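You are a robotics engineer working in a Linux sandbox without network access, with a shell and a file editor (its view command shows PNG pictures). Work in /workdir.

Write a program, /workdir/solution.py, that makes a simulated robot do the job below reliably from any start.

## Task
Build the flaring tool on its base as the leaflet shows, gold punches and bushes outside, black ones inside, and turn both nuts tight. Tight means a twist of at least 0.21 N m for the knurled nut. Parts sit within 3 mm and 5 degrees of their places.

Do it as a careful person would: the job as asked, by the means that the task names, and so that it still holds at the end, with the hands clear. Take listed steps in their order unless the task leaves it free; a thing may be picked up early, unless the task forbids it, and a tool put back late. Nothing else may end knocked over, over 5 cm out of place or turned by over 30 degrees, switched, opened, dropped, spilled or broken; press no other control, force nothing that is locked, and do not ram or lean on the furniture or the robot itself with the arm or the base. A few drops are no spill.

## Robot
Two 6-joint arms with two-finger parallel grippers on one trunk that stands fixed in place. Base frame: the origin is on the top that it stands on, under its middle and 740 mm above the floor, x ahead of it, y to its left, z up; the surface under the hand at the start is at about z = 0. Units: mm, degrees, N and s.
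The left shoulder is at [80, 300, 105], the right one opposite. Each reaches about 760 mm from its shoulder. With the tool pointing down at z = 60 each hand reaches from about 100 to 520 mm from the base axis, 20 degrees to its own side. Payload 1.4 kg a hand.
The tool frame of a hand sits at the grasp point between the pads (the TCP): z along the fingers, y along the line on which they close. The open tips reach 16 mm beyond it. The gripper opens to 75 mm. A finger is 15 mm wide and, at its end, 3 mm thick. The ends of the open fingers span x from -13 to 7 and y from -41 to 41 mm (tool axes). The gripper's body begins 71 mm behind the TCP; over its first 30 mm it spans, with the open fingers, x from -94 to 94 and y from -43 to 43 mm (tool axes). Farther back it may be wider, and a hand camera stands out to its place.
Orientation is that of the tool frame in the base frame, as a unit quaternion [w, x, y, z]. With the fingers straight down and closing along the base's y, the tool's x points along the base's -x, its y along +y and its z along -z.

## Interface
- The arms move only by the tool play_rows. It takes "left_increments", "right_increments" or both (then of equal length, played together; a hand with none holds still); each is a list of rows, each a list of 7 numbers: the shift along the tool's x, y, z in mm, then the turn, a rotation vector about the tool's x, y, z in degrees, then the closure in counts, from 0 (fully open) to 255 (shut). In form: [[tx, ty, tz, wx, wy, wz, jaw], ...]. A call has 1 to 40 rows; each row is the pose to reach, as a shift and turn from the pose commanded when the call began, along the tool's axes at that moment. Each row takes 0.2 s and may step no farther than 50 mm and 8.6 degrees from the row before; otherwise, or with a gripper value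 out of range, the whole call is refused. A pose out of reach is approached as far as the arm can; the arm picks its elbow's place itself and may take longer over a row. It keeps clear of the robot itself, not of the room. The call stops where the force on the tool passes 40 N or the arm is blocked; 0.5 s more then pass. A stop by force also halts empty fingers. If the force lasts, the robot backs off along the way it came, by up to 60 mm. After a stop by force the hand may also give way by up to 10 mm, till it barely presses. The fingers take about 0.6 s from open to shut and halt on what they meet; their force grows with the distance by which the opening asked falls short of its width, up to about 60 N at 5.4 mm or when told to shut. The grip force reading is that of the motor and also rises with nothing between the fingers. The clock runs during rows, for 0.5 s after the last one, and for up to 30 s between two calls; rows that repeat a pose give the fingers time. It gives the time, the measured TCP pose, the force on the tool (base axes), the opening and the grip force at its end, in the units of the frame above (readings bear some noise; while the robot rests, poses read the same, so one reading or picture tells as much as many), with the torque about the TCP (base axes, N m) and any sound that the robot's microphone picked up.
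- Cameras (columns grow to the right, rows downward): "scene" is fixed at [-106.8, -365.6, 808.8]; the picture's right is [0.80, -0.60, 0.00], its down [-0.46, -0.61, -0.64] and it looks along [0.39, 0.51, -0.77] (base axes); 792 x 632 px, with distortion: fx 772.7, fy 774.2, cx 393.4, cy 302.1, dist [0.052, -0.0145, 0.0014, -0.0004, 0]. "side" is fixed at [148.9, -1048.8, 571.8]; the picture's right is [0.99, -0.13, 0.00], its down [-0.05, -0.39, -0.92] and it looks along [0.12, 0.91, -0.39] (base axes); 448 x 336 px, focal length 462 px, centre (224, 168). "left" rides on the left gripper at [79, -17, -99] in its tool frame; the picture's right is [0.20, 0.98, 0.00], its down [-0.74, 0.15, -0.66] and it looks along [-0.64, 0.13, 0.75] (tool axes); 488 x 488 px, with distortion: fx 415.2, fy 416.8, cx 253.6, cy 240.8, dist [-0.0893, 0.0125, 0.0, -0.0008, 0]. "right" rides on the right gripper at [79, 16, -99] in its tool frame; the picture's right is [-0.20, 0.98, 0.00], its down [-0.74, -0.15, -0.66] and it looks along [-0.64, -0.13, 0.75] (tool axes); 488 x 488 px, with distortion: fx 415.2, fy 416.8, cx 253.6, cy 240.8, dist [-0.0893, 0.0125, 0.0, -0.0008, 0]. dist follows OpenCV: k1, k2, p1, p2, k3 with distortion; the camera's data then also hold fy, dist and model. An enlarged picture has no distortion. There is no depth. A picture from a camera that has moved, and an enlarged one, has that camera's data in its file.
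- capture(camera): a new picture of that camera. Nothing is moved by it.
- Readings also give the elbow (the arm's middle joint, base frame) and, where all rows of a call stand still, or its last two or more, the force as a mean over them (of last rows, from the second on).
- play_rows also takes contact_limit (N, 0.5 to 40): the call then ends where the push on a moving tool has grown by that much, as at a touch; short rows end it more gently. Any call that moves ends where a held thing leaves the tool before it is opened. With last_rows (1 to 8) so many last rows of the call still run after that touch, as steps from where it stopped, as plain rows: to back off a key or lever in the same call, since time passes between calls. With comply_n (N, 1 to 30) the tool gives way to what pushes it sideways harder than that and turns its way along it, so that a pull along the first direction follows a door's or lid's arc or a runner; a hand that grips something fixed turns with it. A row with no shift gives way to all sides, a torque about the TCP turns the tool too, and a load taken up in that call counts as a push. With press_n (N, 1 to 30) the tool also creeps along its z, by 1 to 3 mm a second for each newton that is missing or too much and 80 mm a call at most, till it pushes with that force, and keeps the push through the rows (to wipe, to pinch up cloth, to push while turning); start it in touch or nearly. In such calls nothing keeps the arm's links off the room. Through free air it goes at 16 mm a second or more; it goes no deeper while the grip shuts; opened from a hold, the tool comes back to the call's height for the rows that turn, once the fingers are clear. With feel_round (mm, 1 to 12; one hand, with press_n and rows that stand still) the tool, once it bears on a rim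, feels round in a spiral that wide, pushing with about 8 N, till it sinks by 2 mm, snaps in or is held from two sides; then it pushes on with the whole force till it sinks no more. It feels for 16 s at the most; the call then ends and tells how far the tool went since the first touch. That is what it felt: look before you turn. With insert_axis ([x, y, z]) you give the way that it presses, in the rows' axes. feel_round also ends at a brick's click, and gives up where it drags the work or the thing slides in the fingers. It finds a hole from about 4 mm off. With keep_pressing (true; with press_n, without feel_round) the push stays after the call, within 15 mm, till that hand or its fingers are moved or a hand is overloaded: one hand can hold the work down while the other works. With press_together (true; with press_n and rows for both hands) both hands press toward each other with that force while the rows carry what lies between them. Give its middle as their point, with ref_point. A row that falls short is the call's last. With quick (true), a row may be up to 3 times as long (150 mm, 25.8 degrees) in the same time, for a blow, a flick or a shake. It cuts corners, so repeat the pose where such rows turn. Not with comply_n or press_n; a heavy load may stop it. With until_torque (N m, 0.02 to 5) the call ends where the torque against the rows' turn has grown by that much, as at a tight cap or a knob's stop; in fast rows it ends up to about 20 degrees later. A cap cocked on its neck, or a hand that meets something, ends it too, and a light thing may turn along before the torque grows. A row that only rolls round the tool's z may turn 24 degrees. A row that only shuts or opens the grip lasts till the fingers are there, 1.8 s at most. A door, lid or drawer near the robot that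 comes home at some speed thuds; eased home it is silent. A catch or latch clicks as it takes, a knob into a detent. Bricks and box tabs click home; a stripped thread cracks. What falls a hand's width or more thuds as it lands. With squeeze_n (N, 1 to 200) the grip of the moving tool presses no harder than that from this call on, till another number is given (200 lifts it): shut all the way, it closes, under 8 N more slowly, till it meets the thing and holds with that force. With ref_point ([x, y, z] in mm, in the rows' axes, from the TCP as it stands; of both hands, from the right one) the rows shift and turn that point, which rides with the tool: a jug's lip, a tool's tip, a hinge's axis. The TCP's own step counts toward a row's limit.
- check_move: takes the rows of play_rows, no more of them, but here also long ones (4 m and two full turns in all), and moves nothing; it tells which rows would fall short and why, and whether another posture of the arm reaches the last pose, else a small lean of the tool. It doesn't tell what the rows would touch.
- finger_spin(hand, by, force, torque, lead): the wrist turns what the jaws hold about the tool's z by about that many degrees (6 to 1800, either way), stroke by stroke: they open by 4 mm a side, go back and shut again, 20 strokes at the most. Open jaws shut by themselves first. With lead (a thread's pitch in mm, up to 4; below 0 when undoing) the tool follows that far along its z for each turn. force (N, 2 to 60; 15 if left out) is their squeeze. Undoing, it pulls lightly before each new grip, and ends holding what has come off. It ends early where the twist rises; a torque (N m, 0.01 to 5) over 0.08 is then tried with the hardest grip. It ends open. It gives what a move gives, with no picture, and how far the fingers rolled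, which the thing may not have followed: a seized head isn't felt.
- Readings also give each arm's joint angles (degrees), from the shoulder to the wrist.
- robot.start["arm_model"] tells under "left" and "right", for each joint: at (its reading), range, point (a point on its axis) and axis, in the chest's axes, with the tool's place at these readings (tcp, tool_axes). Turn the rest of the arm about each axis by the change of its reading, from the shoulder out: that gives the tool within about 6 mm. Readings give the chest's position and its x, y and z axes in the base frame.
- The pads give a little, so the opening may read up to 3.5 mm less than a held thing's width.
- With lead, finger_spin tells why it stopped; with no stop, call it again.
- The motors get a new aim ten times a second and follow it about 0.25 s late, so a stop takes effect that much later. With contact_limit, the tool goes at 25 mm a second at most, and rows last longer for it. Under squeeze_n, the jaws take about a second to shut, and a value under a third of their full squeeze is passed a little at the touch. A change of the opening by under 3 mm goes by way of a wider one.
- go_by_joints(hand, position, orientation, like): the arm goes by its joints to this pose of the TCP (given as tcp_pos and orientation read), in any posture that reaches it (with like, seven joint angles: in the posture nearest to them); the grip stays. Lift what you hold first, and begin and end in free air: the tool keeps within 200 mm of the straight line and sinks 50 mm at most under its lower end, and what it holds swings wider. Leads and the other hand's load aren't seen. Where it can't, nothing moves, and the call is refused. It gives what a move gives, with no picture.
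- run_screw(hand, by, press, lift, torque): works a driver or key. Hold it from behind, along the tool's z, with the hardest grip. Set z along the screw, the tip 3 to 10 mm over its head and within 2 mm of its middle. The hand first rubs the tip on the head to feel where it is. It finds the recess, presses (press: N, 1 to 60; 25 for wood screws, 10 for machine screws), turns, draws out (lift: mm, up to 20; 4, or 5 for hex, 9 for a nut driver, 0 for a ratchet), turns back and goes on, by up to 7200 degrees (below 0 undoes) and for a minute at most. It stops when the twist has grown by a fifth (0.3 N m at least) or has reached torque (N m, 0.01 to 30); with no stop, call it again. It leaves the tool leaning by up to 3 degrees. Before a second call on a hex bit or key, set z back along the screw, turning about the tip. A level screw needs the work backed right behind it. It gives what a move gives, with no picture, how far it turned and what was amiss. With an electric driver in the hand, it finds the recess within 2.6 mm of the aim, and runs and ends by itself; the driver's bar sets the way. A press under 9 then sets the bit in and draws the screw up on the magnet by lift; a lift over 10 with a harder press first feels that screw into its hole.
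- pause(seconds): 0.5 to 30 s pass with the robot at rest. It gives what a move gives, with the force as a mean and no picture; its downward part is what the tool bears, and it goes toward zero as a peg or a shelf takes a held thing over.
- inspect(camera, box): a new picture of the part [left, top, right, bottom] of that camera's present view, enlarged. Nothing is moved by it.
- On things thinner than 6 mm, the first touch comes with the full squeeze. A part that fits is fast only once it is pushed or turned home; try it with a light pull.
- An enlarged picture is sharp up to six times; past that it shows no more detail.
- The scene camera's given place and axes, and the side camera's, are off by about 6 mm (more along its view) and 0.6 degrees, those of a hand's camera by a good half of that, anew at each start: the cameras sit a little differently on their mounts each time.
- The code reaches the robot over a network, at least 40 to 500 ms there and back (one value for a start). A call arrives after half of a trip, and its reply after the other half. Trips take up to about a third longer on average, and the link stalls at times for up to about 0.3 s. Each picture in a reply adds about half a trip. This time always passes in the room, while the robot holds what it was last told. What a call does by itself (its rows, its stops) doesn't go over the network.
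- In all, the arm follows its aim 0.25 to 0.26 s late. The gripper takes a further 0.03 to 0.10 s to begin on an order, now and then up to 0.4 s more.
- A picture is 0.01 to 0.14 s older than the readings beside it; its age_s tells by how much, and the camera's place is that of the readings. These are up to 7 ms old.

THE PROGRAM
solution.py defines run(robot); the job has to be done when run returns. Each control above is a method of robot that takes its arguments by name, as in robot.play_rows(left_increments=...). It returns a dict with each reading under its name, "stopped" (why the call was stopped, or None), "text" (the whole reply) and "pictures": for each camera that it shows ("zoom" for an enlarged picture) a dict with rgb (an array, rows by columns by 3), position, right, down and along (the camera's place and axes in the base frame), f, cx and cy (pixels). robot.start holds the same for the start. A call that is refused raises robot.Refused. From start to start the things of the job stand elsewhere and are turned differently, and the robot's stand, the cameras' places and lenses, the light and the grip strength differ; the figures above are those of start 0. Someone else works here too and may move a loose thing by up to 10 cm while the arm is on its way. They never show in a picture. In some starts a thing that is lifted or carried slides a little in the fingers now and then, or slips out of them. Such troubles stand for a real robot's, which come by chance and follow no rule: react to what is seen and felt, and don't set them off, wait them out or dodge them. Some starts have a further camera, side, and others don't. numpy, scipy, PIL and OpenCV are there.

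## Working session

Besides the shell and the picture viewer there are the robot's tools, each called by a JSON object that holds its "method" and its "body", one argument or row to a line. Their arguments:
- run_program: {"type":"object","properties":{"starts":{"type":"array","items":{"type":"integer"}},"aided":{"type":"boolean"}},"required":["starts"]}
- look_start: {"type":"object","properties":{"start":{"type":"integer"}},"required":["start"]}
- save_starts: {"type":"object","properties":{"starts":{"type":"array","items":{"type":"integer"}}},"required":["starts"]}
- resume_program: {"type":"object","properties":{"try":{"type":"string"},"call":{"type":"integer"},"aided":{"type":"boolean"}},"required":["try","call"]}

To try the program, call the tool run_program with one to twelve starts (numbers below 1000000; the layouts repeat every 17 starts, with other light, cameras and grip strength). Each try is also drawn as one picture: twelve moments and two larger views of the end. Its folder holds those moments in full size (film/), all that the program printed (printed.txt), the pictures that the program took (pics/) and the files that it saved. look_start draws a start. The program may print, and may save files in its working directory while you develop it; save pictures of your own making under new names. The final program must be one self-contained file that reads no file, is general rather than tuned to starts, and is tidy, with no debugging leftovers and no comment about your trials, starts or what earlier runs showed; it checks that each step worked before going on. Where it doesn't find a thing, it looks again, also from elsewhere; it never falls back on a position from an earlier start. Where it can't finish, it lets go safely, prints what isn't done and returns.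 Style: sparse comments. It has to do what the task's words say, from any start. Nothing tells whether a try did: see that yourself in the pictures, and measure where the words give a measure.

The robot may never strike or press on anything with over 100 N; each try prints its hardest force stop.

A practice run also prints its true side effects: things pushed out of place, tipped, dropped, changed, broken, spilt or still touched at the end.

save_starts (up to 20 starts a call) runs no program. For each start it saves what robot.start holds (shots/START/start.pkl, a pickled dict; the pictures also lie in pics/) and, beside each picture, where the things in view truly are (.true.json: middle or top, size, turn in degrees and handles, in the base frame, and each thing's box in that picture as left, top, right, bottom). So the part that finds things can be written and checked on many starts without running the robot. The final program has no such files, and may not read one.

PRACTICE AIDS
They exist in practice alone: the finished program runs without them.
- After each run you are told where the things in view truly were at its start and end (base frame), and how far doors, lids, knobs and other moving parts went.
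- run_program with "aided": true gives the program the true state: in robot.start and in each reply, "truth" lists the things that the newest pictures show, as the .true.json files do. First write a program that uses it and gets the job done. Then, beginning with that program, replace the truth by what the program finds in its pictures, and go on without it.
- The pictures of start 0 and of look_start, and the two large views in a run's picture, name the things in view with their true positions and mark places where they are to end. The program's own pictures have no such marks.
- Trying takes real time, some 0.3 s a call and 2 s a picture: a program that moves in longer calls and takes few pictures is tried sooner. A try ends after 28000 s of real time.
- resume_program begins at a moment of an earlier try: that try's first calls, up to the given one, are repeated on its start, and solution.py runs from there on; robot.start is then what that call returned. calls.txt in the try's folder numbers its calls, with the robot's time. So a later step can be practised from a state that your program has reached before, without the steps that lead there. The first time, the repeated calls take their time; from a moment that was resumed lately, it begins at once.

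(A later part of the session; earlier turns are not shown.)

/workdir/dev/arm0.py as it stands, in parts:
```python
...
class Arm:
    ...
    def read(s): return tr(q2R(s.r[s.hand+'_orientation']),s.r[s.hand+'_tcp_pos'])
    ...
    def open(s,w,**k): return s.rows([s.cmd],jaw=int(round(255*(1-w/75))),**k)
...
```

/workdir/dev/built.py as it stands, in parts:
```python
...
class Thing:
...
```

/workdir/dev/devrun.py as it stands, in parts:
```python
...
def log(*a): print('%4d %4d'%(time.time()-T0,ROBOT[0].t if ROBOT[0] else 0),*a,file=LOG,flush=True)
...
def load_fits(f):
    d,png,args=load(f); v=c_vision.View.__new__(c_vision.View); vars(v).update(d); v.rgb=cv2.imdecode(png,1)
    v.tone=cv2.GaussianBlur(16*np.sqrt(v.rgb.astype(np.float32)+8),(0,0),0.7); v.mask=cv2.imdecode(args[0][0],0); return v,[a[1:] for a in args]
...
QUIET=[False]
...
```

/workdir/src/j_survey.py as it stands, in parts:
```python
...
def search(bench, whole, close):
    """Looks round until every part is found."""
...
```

```bash
cd /workdir; cat > /tmp/t6.py <<'E'
import sys,glob,re; sys.path[:0]=['/workdir/dev','/workdir/src']
from benches import *
QUIET[0]=True; V=[]
for d in sorted(glob.glob('/workdir/runs/03[23]_start*')):
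    L=open(d+'/log.txt').read().split('\n')
    for i,l in enumerate(L):
        if re.search(r'== (gold|black) punch',l):
            m=re.findall(r'fit#(\d+)',L[i+1])
            if not m: continue
            v,args=load_fits('%s/fits/%04d.pkl'%(d,int(m[0]))); things,a,k=args[0]
            f=Fit(v,things,*a,**k)
            if f.support>0.4: V.append((v,f.T,a,f.support,things[0].shape.colour))
print(len(V))
def test(name,side):
    sh=pin('p','gold',side,35,shank=30)
    r=np.array([(f.support,f.score) for v,T,a,s,c in V for f in [Fit(v,[Thing(sh,T)],*a,reach=1.2)]])
    low=np.array([x[3]<0.66 for x in V]); g=np.array([x[4]=='gold' for x in V])
    print(name,'all %.3f %.3f low %.3f min %.2f gold %.3f black %.3f'%(*r.mean(0),r[low,0].mean(),r[:,0].min(),r[g,1].mean(),r[~g,1].mean()),flush=True)
def side(r0=1.5,r1=4,r2=6,z0=0,z1=12.3,z2=13.5,z3=30,z4=40,ch=0.8,rc=2.6): return [(0.5,z0),(r0,z0+1.9),(r0,z1),(rc,z1),(r1,z2),(r1,z3),(r2,z3),(r2,z4-ch),(r2-ch,z4)]
test('now',side())
for k,vs in dict(r0=(1.35,1.42),r1=(3.8,3.9),r2=(5.8,5.9),z0=(-.3,.3),z1=(12,11.6),z2=(13.2,13.9),z3=(29.8,30.2),z4=(39.7,40.2),ch=(0.5,1.1),rc=(1.6,2.1)).items():
    for x in vs: test('%s=%s'%(k,x),side(**{k:x}))
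E
python3 /tmp/t6.py
```

```text
87
now all 0.732 0.389 low 0.588 min 0.45 gold 0.375 black 0.407
r0=1.35 all 0.738 0.388 low 0.608 min 0.43 gold 0.371 black 0.410
r0=1.42 all 0.739 0.392 low 0.603 min 0.40 gold 0.375 black 0.415
r1=3.8 all 0.719 0.377 low 0.639 min 0.52 gold 0.355 black 0.406
r1=3.9 all 0.741 0.391 low 0.621 min 0.52 gold 0.371 black 0.416
r2=5.8 all 0.698 0.354 low 0.641 min 0.46 gold 0.334 black 0.379
r2=5.9 all 0.746 0.387 low 0.622 min 0.47 gold 0.371 black 0.407
z0=-0.3 all 0.727 0.386 low 0.584 min 0.38 gold 0.372 black 0.402
z0=0.3 all 0.728 0.386 low 0.589 min 0.46 gold 0.372 black 0.404
z1=12 all 0.736 0.391 low 0.589 min 0.43 gold 0.377 black 0.408
z1=11.6 all 0.735 0.390 low 0.591 min 0.45 gold 0.377 black 0.407
z2=13.2 all 0.725 0.385 low 0.569 min 0.39 gold 0.371 black 0.403
z2=13.9 all 0.700 0.370 low 0.572 min 0.45 gold 0.357 black 0.386
z3=29.8 all 0.702 0.370 low 0.567 min 0.38 gold 0.356 black 0.389
z3=30.2 all 0.742 0.397 low 0.600 min 0.47 gold 0.381 black 0.417
z4=39.7 all 0.719 0.382 low 0.593 min 0.49 gold 0.366 black 0.403
z4=40.2 all 0.706 0.373 low 0.552 min 0.33 gold 0.360 black 0.390
ch=0.5 all 0.629 0.332 low 0.545 min 0.39 gold 0.316 black 0.352
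ch=1.1 all 0.639 0.341 low 0.557 min 0.39 gold 0.326 black 0.359
rc=1.6 all 0.736 0.391 low 0.591 min 0.44 gold 0.377 black 0.409
rc=2.1 all 0.733 0.389 low 0.585 min 0.42 gold 0.376 black 0.407
```

```bash
cd /workdir; grep -h "robot's body" runs/03[0123]_start*/log.txt | grep -v "^ *1[6-9]..\ \|xxxx" | cut -c1-420 | head -20; grep -c "robot's body" runs/03[0123]_start*/log.txt | grep -v ":0"; grep -n "== gold punch" runs/033_start75/log.txt | cut -c1-200
```

```text
2065 1771    TEXT 1043 right hand out of reach, approached as far as the arm can: row 3 (row 3: the arm would meet the robot's body; short by 7.0 mm and 0.0 degrees) | right joints allow a turn about the tool's z of: [20.0, -10.0] [-44.3, -35.5, 0.0, 109.9, 81.0, 91.3, 1.1] [81.9, 56.5, 0.0, 43.8, 41.8, 112.5, 27.0]
2221 1901    TEXT 1118 right hand out of reach, approached as far as the arm can: row 6 (row 6: the arm would meet the robot's body; short by 3.0 mm and 0.0 degrees) | right joints allow a turn about the tool's z of: [0.0, -20.0] [-41.3, -35.3, 0.0, 114.8, 77.2, 91.3, 0.3] [80.0, 58.7, 0.0, 43.9, 41.2, 103.8, 19.0]
2357 2134    TEXT 1138 left hand out of reach, approached as far as the arm can: row 2 (row 2: the arm would meet the robot's body; short by 4.0 mm and 0.0 degrees) | left joints allow a turn about the tool's z of: [0.0, -10.0] [-38.7, 5.4, 0.0, 134.3, 73.7, 88.5, -37.7] [-39.8, -35.7, 0.0, 115.3, 72.0, 90.2, 2.4]
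2359 2136    TEXT 1140 left hand out of reach, approached as far as the arm can: row 1 (row 1: the arm would meet the robot's body; short by 4.0 mm and 0.0 degrees) | left joints allow a turn about the tool's z of: [0.0, 0.0] [-38.7, 5.4, 0.0, 134.3, 73.7, 88.6, -37.7] [-39.8, -35.7, 0.0, 115.3, 72.0, 90.2, 2.4]
2361 2137    TEXT 1141 left hand out of reach, approached as far as the arm can: row 1 (row 1: the arm would meet the robot's body; short by 5.0 mm and 0.0 degrees) | left joints allow a turn about the tool's z of: [0.0, 0.0] [-38.7, 5.4, 0.0, 134.3, 73.7, 88.6, -37.7] [-39.8, -35.7, 0.0, 115.3, 72.0, 90.2, 2.4]
2378 2148    TEXT 1144 left hand out of reach, approached as far as the arm can: row 1 (row 1: the arm would meet the robot's body; short by 4.0 mm and 0.0 degrees) | left joints allow a turn about the tool's z of: [0.0, 0.0] [-38.7, 5.4, 0.0, 134.3, 73.7, 88.5, -37.7] [-39.8, -35.7, 0.0, 115.3, 71.9, 90.2, 2.4]
runs/031_start58/log.txt:10
runs/032_start60/log.txt:8
runs/033_start75/log.txt:4
282: 425  325 == gold punch left [355.  137.7   4.9] [ 130.  -125.     2.5] 2 [ -0.   0.  11.   0. -80.  -0.]
552:1336 1031 == gold punch left [ 112.1 -115.5    4.8] seat 11 [  0.  -0.  11.   0. -55.   0.]
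566:1427 1085 == gold punch left [395.8 158.9   4.7] seat 6 [  0.   0.  13.   0. -50.   0.]
624:1639 1267 == gold punch left [136.4 376.3   4.8] [230.  -75.    2.5] 29 [   0.    0.   13.    0. -110.   -0.]
906:2323 2088 == gold punch left [136.3 375.5   4.9] [205.  -75.    2.5] 54 [   0.   -0.   13.    0. -105.   -0.]
972:2429 2177 == gold punch left [405.1 170.9   4.9] seat 3 [-0. -0. 11. -0. 70.  0.]grep: warning: stray \ before white space
```

```bash
cd /workdir; ls; wc -l src/*.py; cat solution.py; ls tools dev
```

```text
benches
dev
old
pics
runs
shots
solution.py
src
start0
tools
viz
   141 src/a_geo.py
   137 src/b_shapes.py
   217 src/c_vision.py
   320 src/d_arm.py
    69 src/e_paths.py
    86 src/f_calib.py
   259 src/g_find.py
    98 src/h_plan.py
   135 src/i_bench.py
   200 src/j_survey.py
   202 src/k_moves.py
   336 src/l_skills.py
   158 src/m_main.py
  2358 total
import sys,os,shutil; sys.path[:0]=['/workdir/dev','/workdir/src']
from devrun import *
import m_main
RESUME_FROM=None
def run(robot):
    robot=Spy(robot)
    if RESUME_FROM: RESUME[0]='/workdir/runs/%s/state/%d.pkl'%RESUME_FROM; robot.n=RESUME_FROM[1]
    try: m_main.run(robot)
    except Exception as e: log(traceback.format_exc()); print('CRASH',repr(e))
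    flush_pics(); log('calls',robot.n)
dev:
__pycache__
arm0.py
benches.py
built.py
common.py
devrun.py
draw.py
edge0.py
kin0.py
mkviews.py
mock.py
sol_full.py
sol_servo.py
sol_skills.py
sol_survey.py
t_58.py
t_58b.py
t_cal.py
t_find.py
t_go.py
t_mock.py
t_outline.py
t_pegs.py
t_plan.py
t_route.py
t_self.py
t_tumble.py
t_x.py
truth.py

tools:
__pycache__
build.py
montage.py
par.sh
stats.py
sub.py
```

```bash
cd /workdir; cat src/m_main.py src/l_skills.py
```

```text
from l_skills import *


# ---------------------------------------------------------------- the job

def withdraw(bench, arm):
    """Lifts a hand clear and leaves it empty."""
    arm.play([arm.aim] * 3)
    if arm.held and arm.width < 2:
        arm.held.T = arm.pose @ arm.grasp
        bench.things.remove(arm.held)
        bench.hints.append(arm.held.centre * (1, 1, 0))
        arm.held = arm.load = None
    if not arm.held and arm.jaw == 255:
        arm.set_jaws(arm.width + 12, squeeze_n=200)
    for way in (UP, UP + 0.7 * unit((arm.pose[:3, 3] - arm.axis) * (1, 1, 0))):
        ups = shift(*np.outer(way, np.arange(0, 120, 8))) @ arm.pose
        ups = ups[:max(1, np.cumprod(arm.slack(arm.solve(ups)) > 0).sum())]
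        clear = arm.gaps(arm.solve(ups), bench.airspace(arm), arm.width, arm.load) > 8
        if clear[0] or arm.slide(ups[clear.argmax() if clear.any() else -1], 8) != "out of reach":
            break
    if arm.held:
        see_held(bench, arm)
        lay_down(bench, arm)


def find_again(bench, view, thing):
    """Checks where the base or the parts block is, and follows it if it has been moved."""
    group = bench.group(thing)
    for search, spin in ((6, 0), (130, 45)):
        fit = Fit(view, group, (search, search, 1, 0.1, 0.1, 1 + spin), bench.room(*group), reach=4, search=search,
                  tries=spins(UP, spin, 3))
        if fit.support > 0.55:
            if norm(fit.x) > 4:
                bench.relocate(thing, flat(*fit.T[:2, 3], 0, heading(fit.T[:2, 0])))
                look_over(bench, thing)
            return
    look_over(bench, thing, 30)


def recover(bench, seats):
    """Empties the hands and finds out anew where everything is."""
    for arm in bench.arms:
        withdraw(bench, arm)
    if bench.surveyed:
        views = overview(bench)
        for thing in (bench.base, bench.board):
            find_again(bench, views[0], thing)
        for seat in seats:
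            if not seat.thing and seat.shape in missing(bench):
                thing = Thing(seat.shape, bench.base.T @ seat.T, bench.base)
                height = see_seated(bench, bench.nearer(thing.centre), thing, False)
                if height is not None and abs(height) < 2:
                    seat.thing = thing
                    bench.things.append(thing)
        if missing(bench) not in ([], [RACK]):
            search(bench, *views)


def carry(bench, thing, stop, goal):
    log('==', thing.shape.name, stop.arm.name, thing.centre, 'seat' if isinstance(goal, Seat) else goal[:3, 3], round(stop.cost), twist(inv(stop.tool) @ stop.part @ shift(z=thing.shape.grip) @ DOWN))
    stop.arm.failures.append(stop.tool)
    pick(bench, thing, stop)
    stop.arm.failures.pop()
    if isinstance(goal, Seat):
        fit_in(bench, stop.arm, goal)
    else:
        lay_down(bench, stop.arm, [goal])


def check_plate(bench, thing):
    if thing.shape in PLATES and not look_over(bench, thing):
        forget(bench, thing)
        raise Trouble("the %s is not where it was" % thing.shape.name)


def bring_near(bench):
    """Slides the base to where the arms can work on it, after clearing its way."""
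    for _ in range(10):
        plan = awkwardness(bench, bench.base.T) > 45 and plan_drag(bench)
        if not plan:
            return
        stop, pull, ways, blockers = plan
        checkpoint(bench)
        if blockers:
            check_plate(bench, blockers[0])
            _, stop, T = plan_aside(bench, blockers[0], avoid=[Thing(BASE, way).solids()[0] for way in ways[::3]])
            if not stop:
                raise Trouble("the %s is in the way of the base" % blockers[0].shape.name)
            carry(bench, blockers[0], stop, T)
        else:
            log('== drag', stop.arm.name, pull[:2, 3], twist(bench.base.T), twist(ways[9]), twist(ways[-1]))
            drag(bench, stop, pull, ways[10:])
            log('   now', twist(bench.base.T))


def fill(bench, seats):
    for _ in range(5 * len(seats)):
        empty = [seat for seat in seats if not seat.thing]
        if not empty:
            return
        parts = [thing for seat in empty for thing in bench.loose(seat.shape)]
        if not parts:
            raise Trouble("cannot find the %s" % empty[0].shape.name)
        checkpoint(bench)
        check_plate(bench, parts[0])
        carry(bench, *plan_step(bench, empty))
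    if not all(seat.thing for seat in seats):
        raise Trouble("the %s does not get to its place" % seats[0].shape.name)


def persist(bench, job, seats=()):
    """Does a job; after a setback it takes stock and tries again."""
    for bench.setbacks in range(10):
        try:
            if bench.setbacks:
                recover(bench, seats)
            return job()
        except (Trouble, bench.robot.Refused) as trouble:
            print("Setback:", trouble)
            log('SETBACK', trouble)
    raise Trouble("too many setbacks")


def leave(bench):
    """Empties the hands and folds the arms away from the tool."""
    actions = [functools.partial(action, arm) for arm in bench.arms for action in (functools.partial(withdraw, bench), bench.park)]
    if bench.base:
        actions.append(lambda: bench.unveil(apply(bench.base.T, BASE.hull)))
    for action in actions:
        try:
            action()
        except (Trouble, bench.robot.Refused) as trouble:
            print("While leaving:", trouble)


def run(robot):
    bench, steps = Bench(robot), assembly_steps()
    bench.steps = steps; bench = resumed(bench); steps = bench.steps
    nuts = steps[-1]

    def finish():
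        fill(bench, nuts)
        tighten(bench, nuts)

    try:
        persist(bench, lambda: bench.surveyed or survey(bench))
        persist(bench, lambda: bring_near(bench))
        for seats in steps[:-1]:
            persist(bench, lambda: fill(bench, seats), seats)
        persist(bench, finish, nuts)
        print("Done: the tool is built and both nuts are tight.")
    except Trouble as trouble:
        undone = [seat.shape.name for seats in steps for seat in seats if not seat.thing]
        print("Not done (%s). Not fitted: %s. Nuts not tight: %d."
              % (trouble, ", ".join(undone) or "none", sum(not seat.tight for seat in nuts)))
    finally:
        leave(bench)
from k_moves import *


# ---------------------------------------------------------------- picking and placing

DITHERS = [(0, 0), (1.3, 0), (-1.3, 0), (0, 1.2), (0, -1.2), (2.6, 0), (-2.6, 0)]
PITCH = np.array([0.0, 1.0, 0.0])


def see_held(bench, arm):
    """Measures how the part sits between the fingers; tells whether it has shifted much."""
    thing, before = arm.held, arm.grasp
    if arm.width < 2:
        raise Trouble("the %s has slipped out" % thing.shape.name)
    thing.T = arm.pose @ arm.grasp
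    view = arm.look_at(thing)
    thing.T, view.mask, fits = view.tool @ arm.grasp, 0 * view.mask, []
    for spread, search, most in (((1.5, 0.3, 0.8, 0.7, 2, 0.7), 5, 3), ((6, 0.4, 4, 1, 8, 1), 18, 30)):
        fits.append(Fit(view, [thing], spread, arm.hand_solids(view.tool) + bench.room(), view.tool[:3, :3], 1.5, search,
                        spins(PITCH, most, 3)))
        if fits[0].support > 0.68:
            break
    fit = fits[-1] if fits[-1].support > fits[0].support + 0.08 else fits[0]
    if fit.support > 0.45:
        thing.T, arm.grasp = fit.T, inv(view.tool) @ fit.T
    arm.load = np.c_[apply(arm.grasp, thing.shape.spheres[:, :3]), thing.shape.spheres[:, 3]]
    return norm(apply(arm.grasp, thing.shape.hull) - apply(before, thing.shape.hull), axis=1).max() > 4


def see_base(bench, arm, search=0.0, but=None):
    """How the base seems moved, seen from where the arm is."""
    group = [t for t in bench.group(bench.base) if t is not but]
    others = bench.room(*group) + (arm.held.solids() if arm.held else [])
    return Fit(arm.look(), group, (3, 3, 1, 0.3, 0.3, 1), others, reach=3, search=search, keep=2)


def check_colour(bench, view, thing):
    for family in (BUSH, PUNCH):
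        if thing.shape in family.values():
            share = {s: colour_share(view, Thing(s, thing.T), bench.room(thing)) for s in family.values()}
            log('  colour', thing.shape.name, [round(v, 2) for v in share.values()])
            if max(share.values()) > share[thing.shape] + 0.3:
                thing.shape = max(share, key=share.get)
                raise Trouble("this is a %s" % thing.shape.name)


def go_above(bench, stop):
    bench.park(bench.other(stop.arm))
    if not stop.arm.held:
        stop.arm.jaw = jaw_counts(stop.width)
    bench.go(stop.arm, stop.arm.solve(stop.lift @ stop.tool), hold=3)


def close_on(arm, shape, width, **options):
    arm.set_jaws(0, **options)
    arm.play([arm.aim] * 2)
    log('  grip', arm.width)
    if abs(arm.width - shape.width + 1.5) > 3.5:
        arm.set_jaws(width, squeeze_n=200)
        raise Trouble("the jaws did not close on the %s" % shape.name)


def pick(bench, thing, stop):
    arm, shape, tool = stop.arm, thing.shape, stop.tool
    go_above(bench, stop)
    spread = (5, 5, 0.7, 0.7, 0.7, 4) if shape.round else (1.5, 1.5, 1.5, 0.4, 0.4, 0.6)
    for search, height in ((12 if shape.round else 5, 22), (4, 1)):
        view = bench.tinted(arm.look_at(thing, search + 8), arm.name, False)
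        fit = Fit(view, [thing], spread, bench.room(thing), search=search, tries=spins(UP, 12 * lies(shape, thing.T), 4))
        if shape.round and height > 1 and fit.support < 0.55:
            tumbled = fit_tumbled(view, thing, bench.room(thing))
            if tumbled.support > max(0.6, fit.support + 0.15):
                thing.T = tumbled.T
                raise Trouble("the %s has tumbled" % shape.name)
        if fit.support > 0.45:
            thing.T, tool = fit.T, fit.move @ tool
        elif height > 1 or (fit.support < 0.2 and fit.count > 80):
            forget(bench, thing)
            raise Trouble("the %s is not where it was" % shape.name)
        if height > 1:
            check_colour(bench, view, thing)
            stopped = arm.slide(shift(z=height) @ tool, 14)
        else:
            stopped = arm.slide(shift(z=height) @ tool, 5, contact_limit=16)
        if stopped and arm.pose[2, 3] > tool[2, 3] + 3:
            raise Trouble("the fingers met something beside the %s" % shape.name)
    arm.settle(tool, 0.7, 4)
    log('  at', twist(inv(tool) @ arm.pose))
    if arm.pose[2, 3] > tool[2, 3] + 1.2:
        arm.slide(shift(z=0.5) @ arm.pose, 3)
    close_on(arm, shape, stop.width)
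    slip = inv(arm.pose) @ tool
    arm.held, arm.grasp = thing, shift(slip[0, 3], 0, slip[2, 3]) @ inv(stop.tool) @ stop.part
    thing.on, arm.load = arm, None
    free = shift(z=STRAIGHT) @ arm.pose
    if arm.follow([*arm.line(free), *arm.line(stop.lift @ arm.pose, free)], 10, 0):
        raise Trouble("the %s did not come up" % shape.name)
    see_held(bench, arm)


def stop_at(site):
    return site.best(0) or site.best(0, -0.9)


def let_go(bench, arm, stop, T, on=None):
    thing = arm.held
    arm.set_jaws(stop.width)
    arm.play([arm.aim] * 2)
    thing.T, thing.on, arm.held, arm.load = T, on, None, None
    arm.slide(shift(z=max(30, stop.rise - stop.drop)) @ arm.pose, 12)


def find_spot(bench, arm, wanted, avoid):
    """Where to put the held part; at worst it is set down as it is held, to settle by itself."""
    thing = arm.held
    spots = (T for tilt in stable_tilts(thing) + [angle(arm.grasp[:3, 2], -UP)]
             for T in free_spots(bench, thing, tilt, [arm], avoid)[:100])
    for T in itertools.chain(wanted, spots):
        stop = stop_at(spot_site(bench, arm, thing, arm.grasp[None], T, (0, 4)))
        if stop:
            return stop
    raise Trouble("no place to lay down the %s" % thing.shape.name)


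def lay_down(bench, arm, wanted=()):
    """Sets the held part on bare table, at the wanted place if that can be done."""
    thing, taken = arm.held, []
    for _ in range(4):
        stop = find_spot(bench, arm, () if taken else wanted, taken)
        go_above(bench, stop)
        see_held(bench, arm)
        tool = shift(z=stop.drop) @ stop.part @ inv(arm.grasp)
        if not arm.slide(shift(z=8) @ tool, 5, contact_limit=16):
            arm.slide(shift(z=-1.5) @ tool, 3, contact_limit=10)
        if arm.width < 2:
            raise Trouble("the %s has slipped out" % thing.shape.name)
        if arm.pose[2, 3] < tool[2, 3] + 6:
            break
        arm.slide(shift(z=stop.rise) @ tool, 10)
        taken.append(rod(stop.part[:3, 3], stop.part[:3, 3] + UP, 50))
    else:
        raise Trouble("the %s meets something wherever it is put" % thing.shape.name)
    let_go(bench, arm, stop, shift(*((arm.pose @ arm.grasp)[:2, 3] - stop.part[:2, 3])) @ stop.part)
    thing.staged += 1
    if thing.shape.round:
        fit = Fit(arm.look_at(thing, 30), [thing], (8, 8, 0.7, 0.7, 0.7, 12), bench.room(thing), search=20,
                  tries=spins(UP, 32 * lies(thing.shape, thing.T), 4))
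        if fit.support < 0.45:
            forget(bench, thing)
            raise Trouble("the %s did not stay where it was put" % thing.shape.name)
        thing.T = fit.T


def insert(bench, arm, seat, stop):
    """Lowers the held part through its gates, with a fresh look at the base before each; tells whether it got home."""
    def tool(level):
        return shift(*aside) @ move @ shift(z=level) @ stop.part @ inv(arm.grasp)

    def height():
        return (arm.pose @ arm.grasp)[2, 3] - (move @ stop.part)[2, 3]

    def look(search, before):
        arm.held.T = arm.pose @ arm.grasp
        fit = see_base(bench, arm, search)
        if fit.count < 25:
            return before
        if fit.support < 0.4:
            raise Trouble("the base is not where it was")
        return fit.move

    def push(goal):
        """The joints' friction may pass for a touch, so one stop does not end it."""
        for _ in range(3):
            levels = np.linspace(height(), goal, int(abs(height() - goal) / 3) + 2)[1:]
            stopped = arm.play(list(arm.as_read(arm.solve(tool(levels))) + trim), contact_limit=18)
            log('  push', round(goal, 1), round(height(), 1), (arm.pose - tool(goal))[:2, 3], arm.reply[arm.name + '_contact_force'])
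            if not stopped or height() < goal + 3.5:
                break

    def peck(gate, dither):
        """A slanting hand gives way forward under a push, so a punch is aimed a little short."""
        x, y = unit(arm.pose[:2, 1])
        aside[:] = np.dot(dither, [(y, -x), (x, y)]) - 1.3 * arm.pose[:2, 2] * (seat.shape in PUNCH.values())
        if height() < gate + 2:
            arm.play([arm.as_read(arm.solve(tool(gate + 5))) + trim] * 2)
        arm.creep(tool(gate + np.array([3, 2, 1])), trim, contact_limit=16)
        log('  at gate', gate, dither, round(height() - gate, 1), (arm.pose - tool(gate))[:2, 3], trim)
        push(max(gate - 10, stop.drop - 1.5))
        return height() < max(gate - 4.5, stop.drop + 2)

    trim, aside, move = np.zeros(6), np.zeros(2), look(10, np.eye(4))
    for gate in seat.gates:
        arm.creep(tool(gate + np.array([7, 4.5] if height() > gate + 7 else [4.5])), trim, contact_limit=16)
        move = look(6, move)
        if not any(peck(gate, dither) for dither in DITHERS):
            return False
    push(stop.drop - 1.5)
    if norm(apply(move, bench.base.centre) - bench.base.centre) > 2.5:
        T = move @ bench.base.T
        bench.relocate(bench.base, flat(*T[:2, 3], 0, heading(T[:2, 0])))
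    return True


def see_seated(bench, arm, thing, here):
    """How far above its place on the base a part is seen, or None; the first look may be from where the hand is."""
    sights, seen = [], None
    for look in range(3):
        if look or not here:
            sights.append(bench.look_from(arm, thing.centre, (200, 240, 280), lambda s: 3 * abs(angle(s, UP) - 50) + sum(
                2 * np.maximum(60 - angle(s, earlier), 0) for earlier in sights if earlier is not None)))
        base = see_base(bench, arm, 8, but=thing)
        fit = Fit(base.view, [Thing(thing.shape, base.move @ thing.T)], (0.3, 0.3, 8, 0.5, 0.5, 0.5),
                  [s.moved(base.move) for s in solids_of(base.things)], reach=2, search=20)
        if fit.support > 0.5 and fit.covariance[2, 2] < 1 and norm(fit.x[:2]) < 1.5 and fit.x[2] > -3.5:
            seen = fit.x[2]
            if abs(seen) < 2:
                break
    return seen


def fit_in(bench, arm, seat):
    thing, name = arm.held, seat.shape.name
    for _ in range(4):
        stop = stop_at(seat_site(bench, arm, thing, arm.grasp[None], seat))
        if stop is None:
            raise Trouble("the %s cannot be fitted as it is held" % name)
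        log('  place', stop.cost, stop.drop, arm.solve(stop.tool))
        go_above(bench, stop)
        if not see_held(bench, arm):
            if insert(bench, arm, seat, stop):
                break
            arm.failures.append(stop.tool)
            arm.slide(shift(z=(shift(z=stop.rise) @ stop.tool)[2, 3] - arm.pose[2, 3]) @ arm.pose, 6)
    else:
        raise Trouble("the %s does not go in" % name)
    let_go(bench, arm, stop, bench.base.T @ seat.T, bench.base)
    height = see_seated(bench, arm, thing, True)
    if height is None:
        forget(bench, thing)
        raise Trouble("the %s is not in its place" % name)
    if height > 2.5:
        thing.T, thing.on = shift(z=height) @ thing.T, None
        raise Trouble("the %s has not gone home" % name)
    seat.thing = thing


def drag(bench, stop, pull, way):
    """Slides the base over the table by one of its posts."""
    arm = stop.arm
    go_above(bench, stop)
    fit = see_base(bench, arm, 12)
    tool = fit.move @ stop.tool
    if fit.support < 0.45 or arm.slide(tool, 5, contact_limit=16):
        raise Trouble("the base is not where it was")
    close_on(arm, GUIDE, stop.width, squeeze_n=25)
    arm.slide(pull @ arm.pose, 7)
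    log('  dragged', (arm.pose - pull @ tool)[:3, 3], arm.reply[arm.name + '_contact_force'])
    share = norm((arm.pose - tool)[:2, 3]) / norm(pull[:2, 3])
    bench.relocate(bench.base, way[round(min(share, 1) * (len(way) - 1))])
    arm.set_jaws(stop.width + 10, squeeze_n=200)
    arm.slide(shift(z=stop.rise) @ arm.pose, 10)
    if not look_over(bench, bench.base, 30):
        raise Trouble("the base is not where it was drawn to")


TWIST, LEAD = 0.45, 1.5


def see_nut(bench, arm, seat, search):
    nut = seat.thing
    view = arm.look_at(nut, search + 6)
    view.mask[:] = 0
    fit = Fit(view, [nut], (search / 3, search / 3, 2, 0.3, 0.3, 0.1), arm.hand_solids(view.tool) + bench.room(nut),
              search=search)
    if fit.support < 0.4:
        seat.thing = None
        forget(bench, nut)
        raise Trouble("the nut is not where it was")
    nut.T = shift(*fit.T[:3, 3])
    return nut.T[2, 3]


def turn_nut(bench, seat, floor):
    """Turns a nut down to a height, or until two strokes running end against its twist; gives the angle turned."""
    def grip(a=0.0):
        return shift(*nut.T[:2, 3], nut.T[2, 3] - 0.5) @ turn(2, yaw - a) @ inv(NUT_HOLD)

    def arc(start, end, lead):
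        return arm.solve(np.array([shift(z=-lead * a / 360) @ grip(a)
                                   for a in np.linspace(start, end, int(abs(end - start) / 4) + 2)[1:]]))

    nut, seat.tight = seat.thing, False
    arm, yaw, span = plan_strokes(bench, nut.centre)
    if span < 30:
        raise Trouble("no arm can turn this nut")
    bench.park(bench.other(arm))
    arm.jaw, stops, total, history = jaw_counts(NUT.width + 12), 0, 0, []
    bench.go(arm, arm.solve(shift(z=18) @ grip()), hold=3)
    while not seat.tight:
        z = see_nut(bench, arm, seat, 6 if history else 14)
        low = z < NUT_END + 2
        stalled = stops > 4 or any(total - then > 700 and above - z < 1.2 for then, above in history)
        history.append((total, z))
        if z < floor + 0.25 or (stalled and low):
            seat.tight = stalled
            break
        if stalled:
            if z > NUT_START - 1.5:
                seat.thing = nut.on = None
            raise Trouble("the nut does not run down")
        arm.slide(grip(), 4)
        arm.settle(grip(), 1.0, 2)
        close_on(arm, NUT, NUT.width + 12)
        stopped = arm.follow(arc(0, min(span, (z - floor) * 360 / LEAD + 20), LEAD), hold=0,
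                             degrees=2.5 if stops else 4 if low else 7.6, until_torque=TWIST)
        turned = (yaw - heading((arm.pose @ NUT_HOLD)[:2, 0]) + 30) % 360 - 30
        log('  stroke', nut.T[:3, 3], round(turned), stopped and stopped[:60])
        stops = stops + 1 if stopped and turned < 40 else int(bool(stopped))
        total, seat.tight = total + turned, low and stops > 1
        arm.set_jaws(NUT.width + 12)
        arm.follow(arc(turned, 0, 0), hold=2)
    arm.slide(shift(z=25) @ grip(), 8)
    return total


def tighten(bench, seats):
    """The backing plate rocks on the punches, so the nuts go down in turns until neither turns any more."""
    for seat, other in [seats, seats[::-1]] * 7:
        checkpoint(bench)
        floor = -np.inf if other.tight else min(other.thing.T[2, 3] - 1.2, NUT_END + 1)
        if turn_nut(bench, seat, floor) > 90:
            other.tight = False
        log('  nuts', [(round(s.thing.T[2, 3], 1), s.tight) for s in seats])
        if seat.tight and other.tight:
            return
    raise Trouble("the nuts do not get tight")
```

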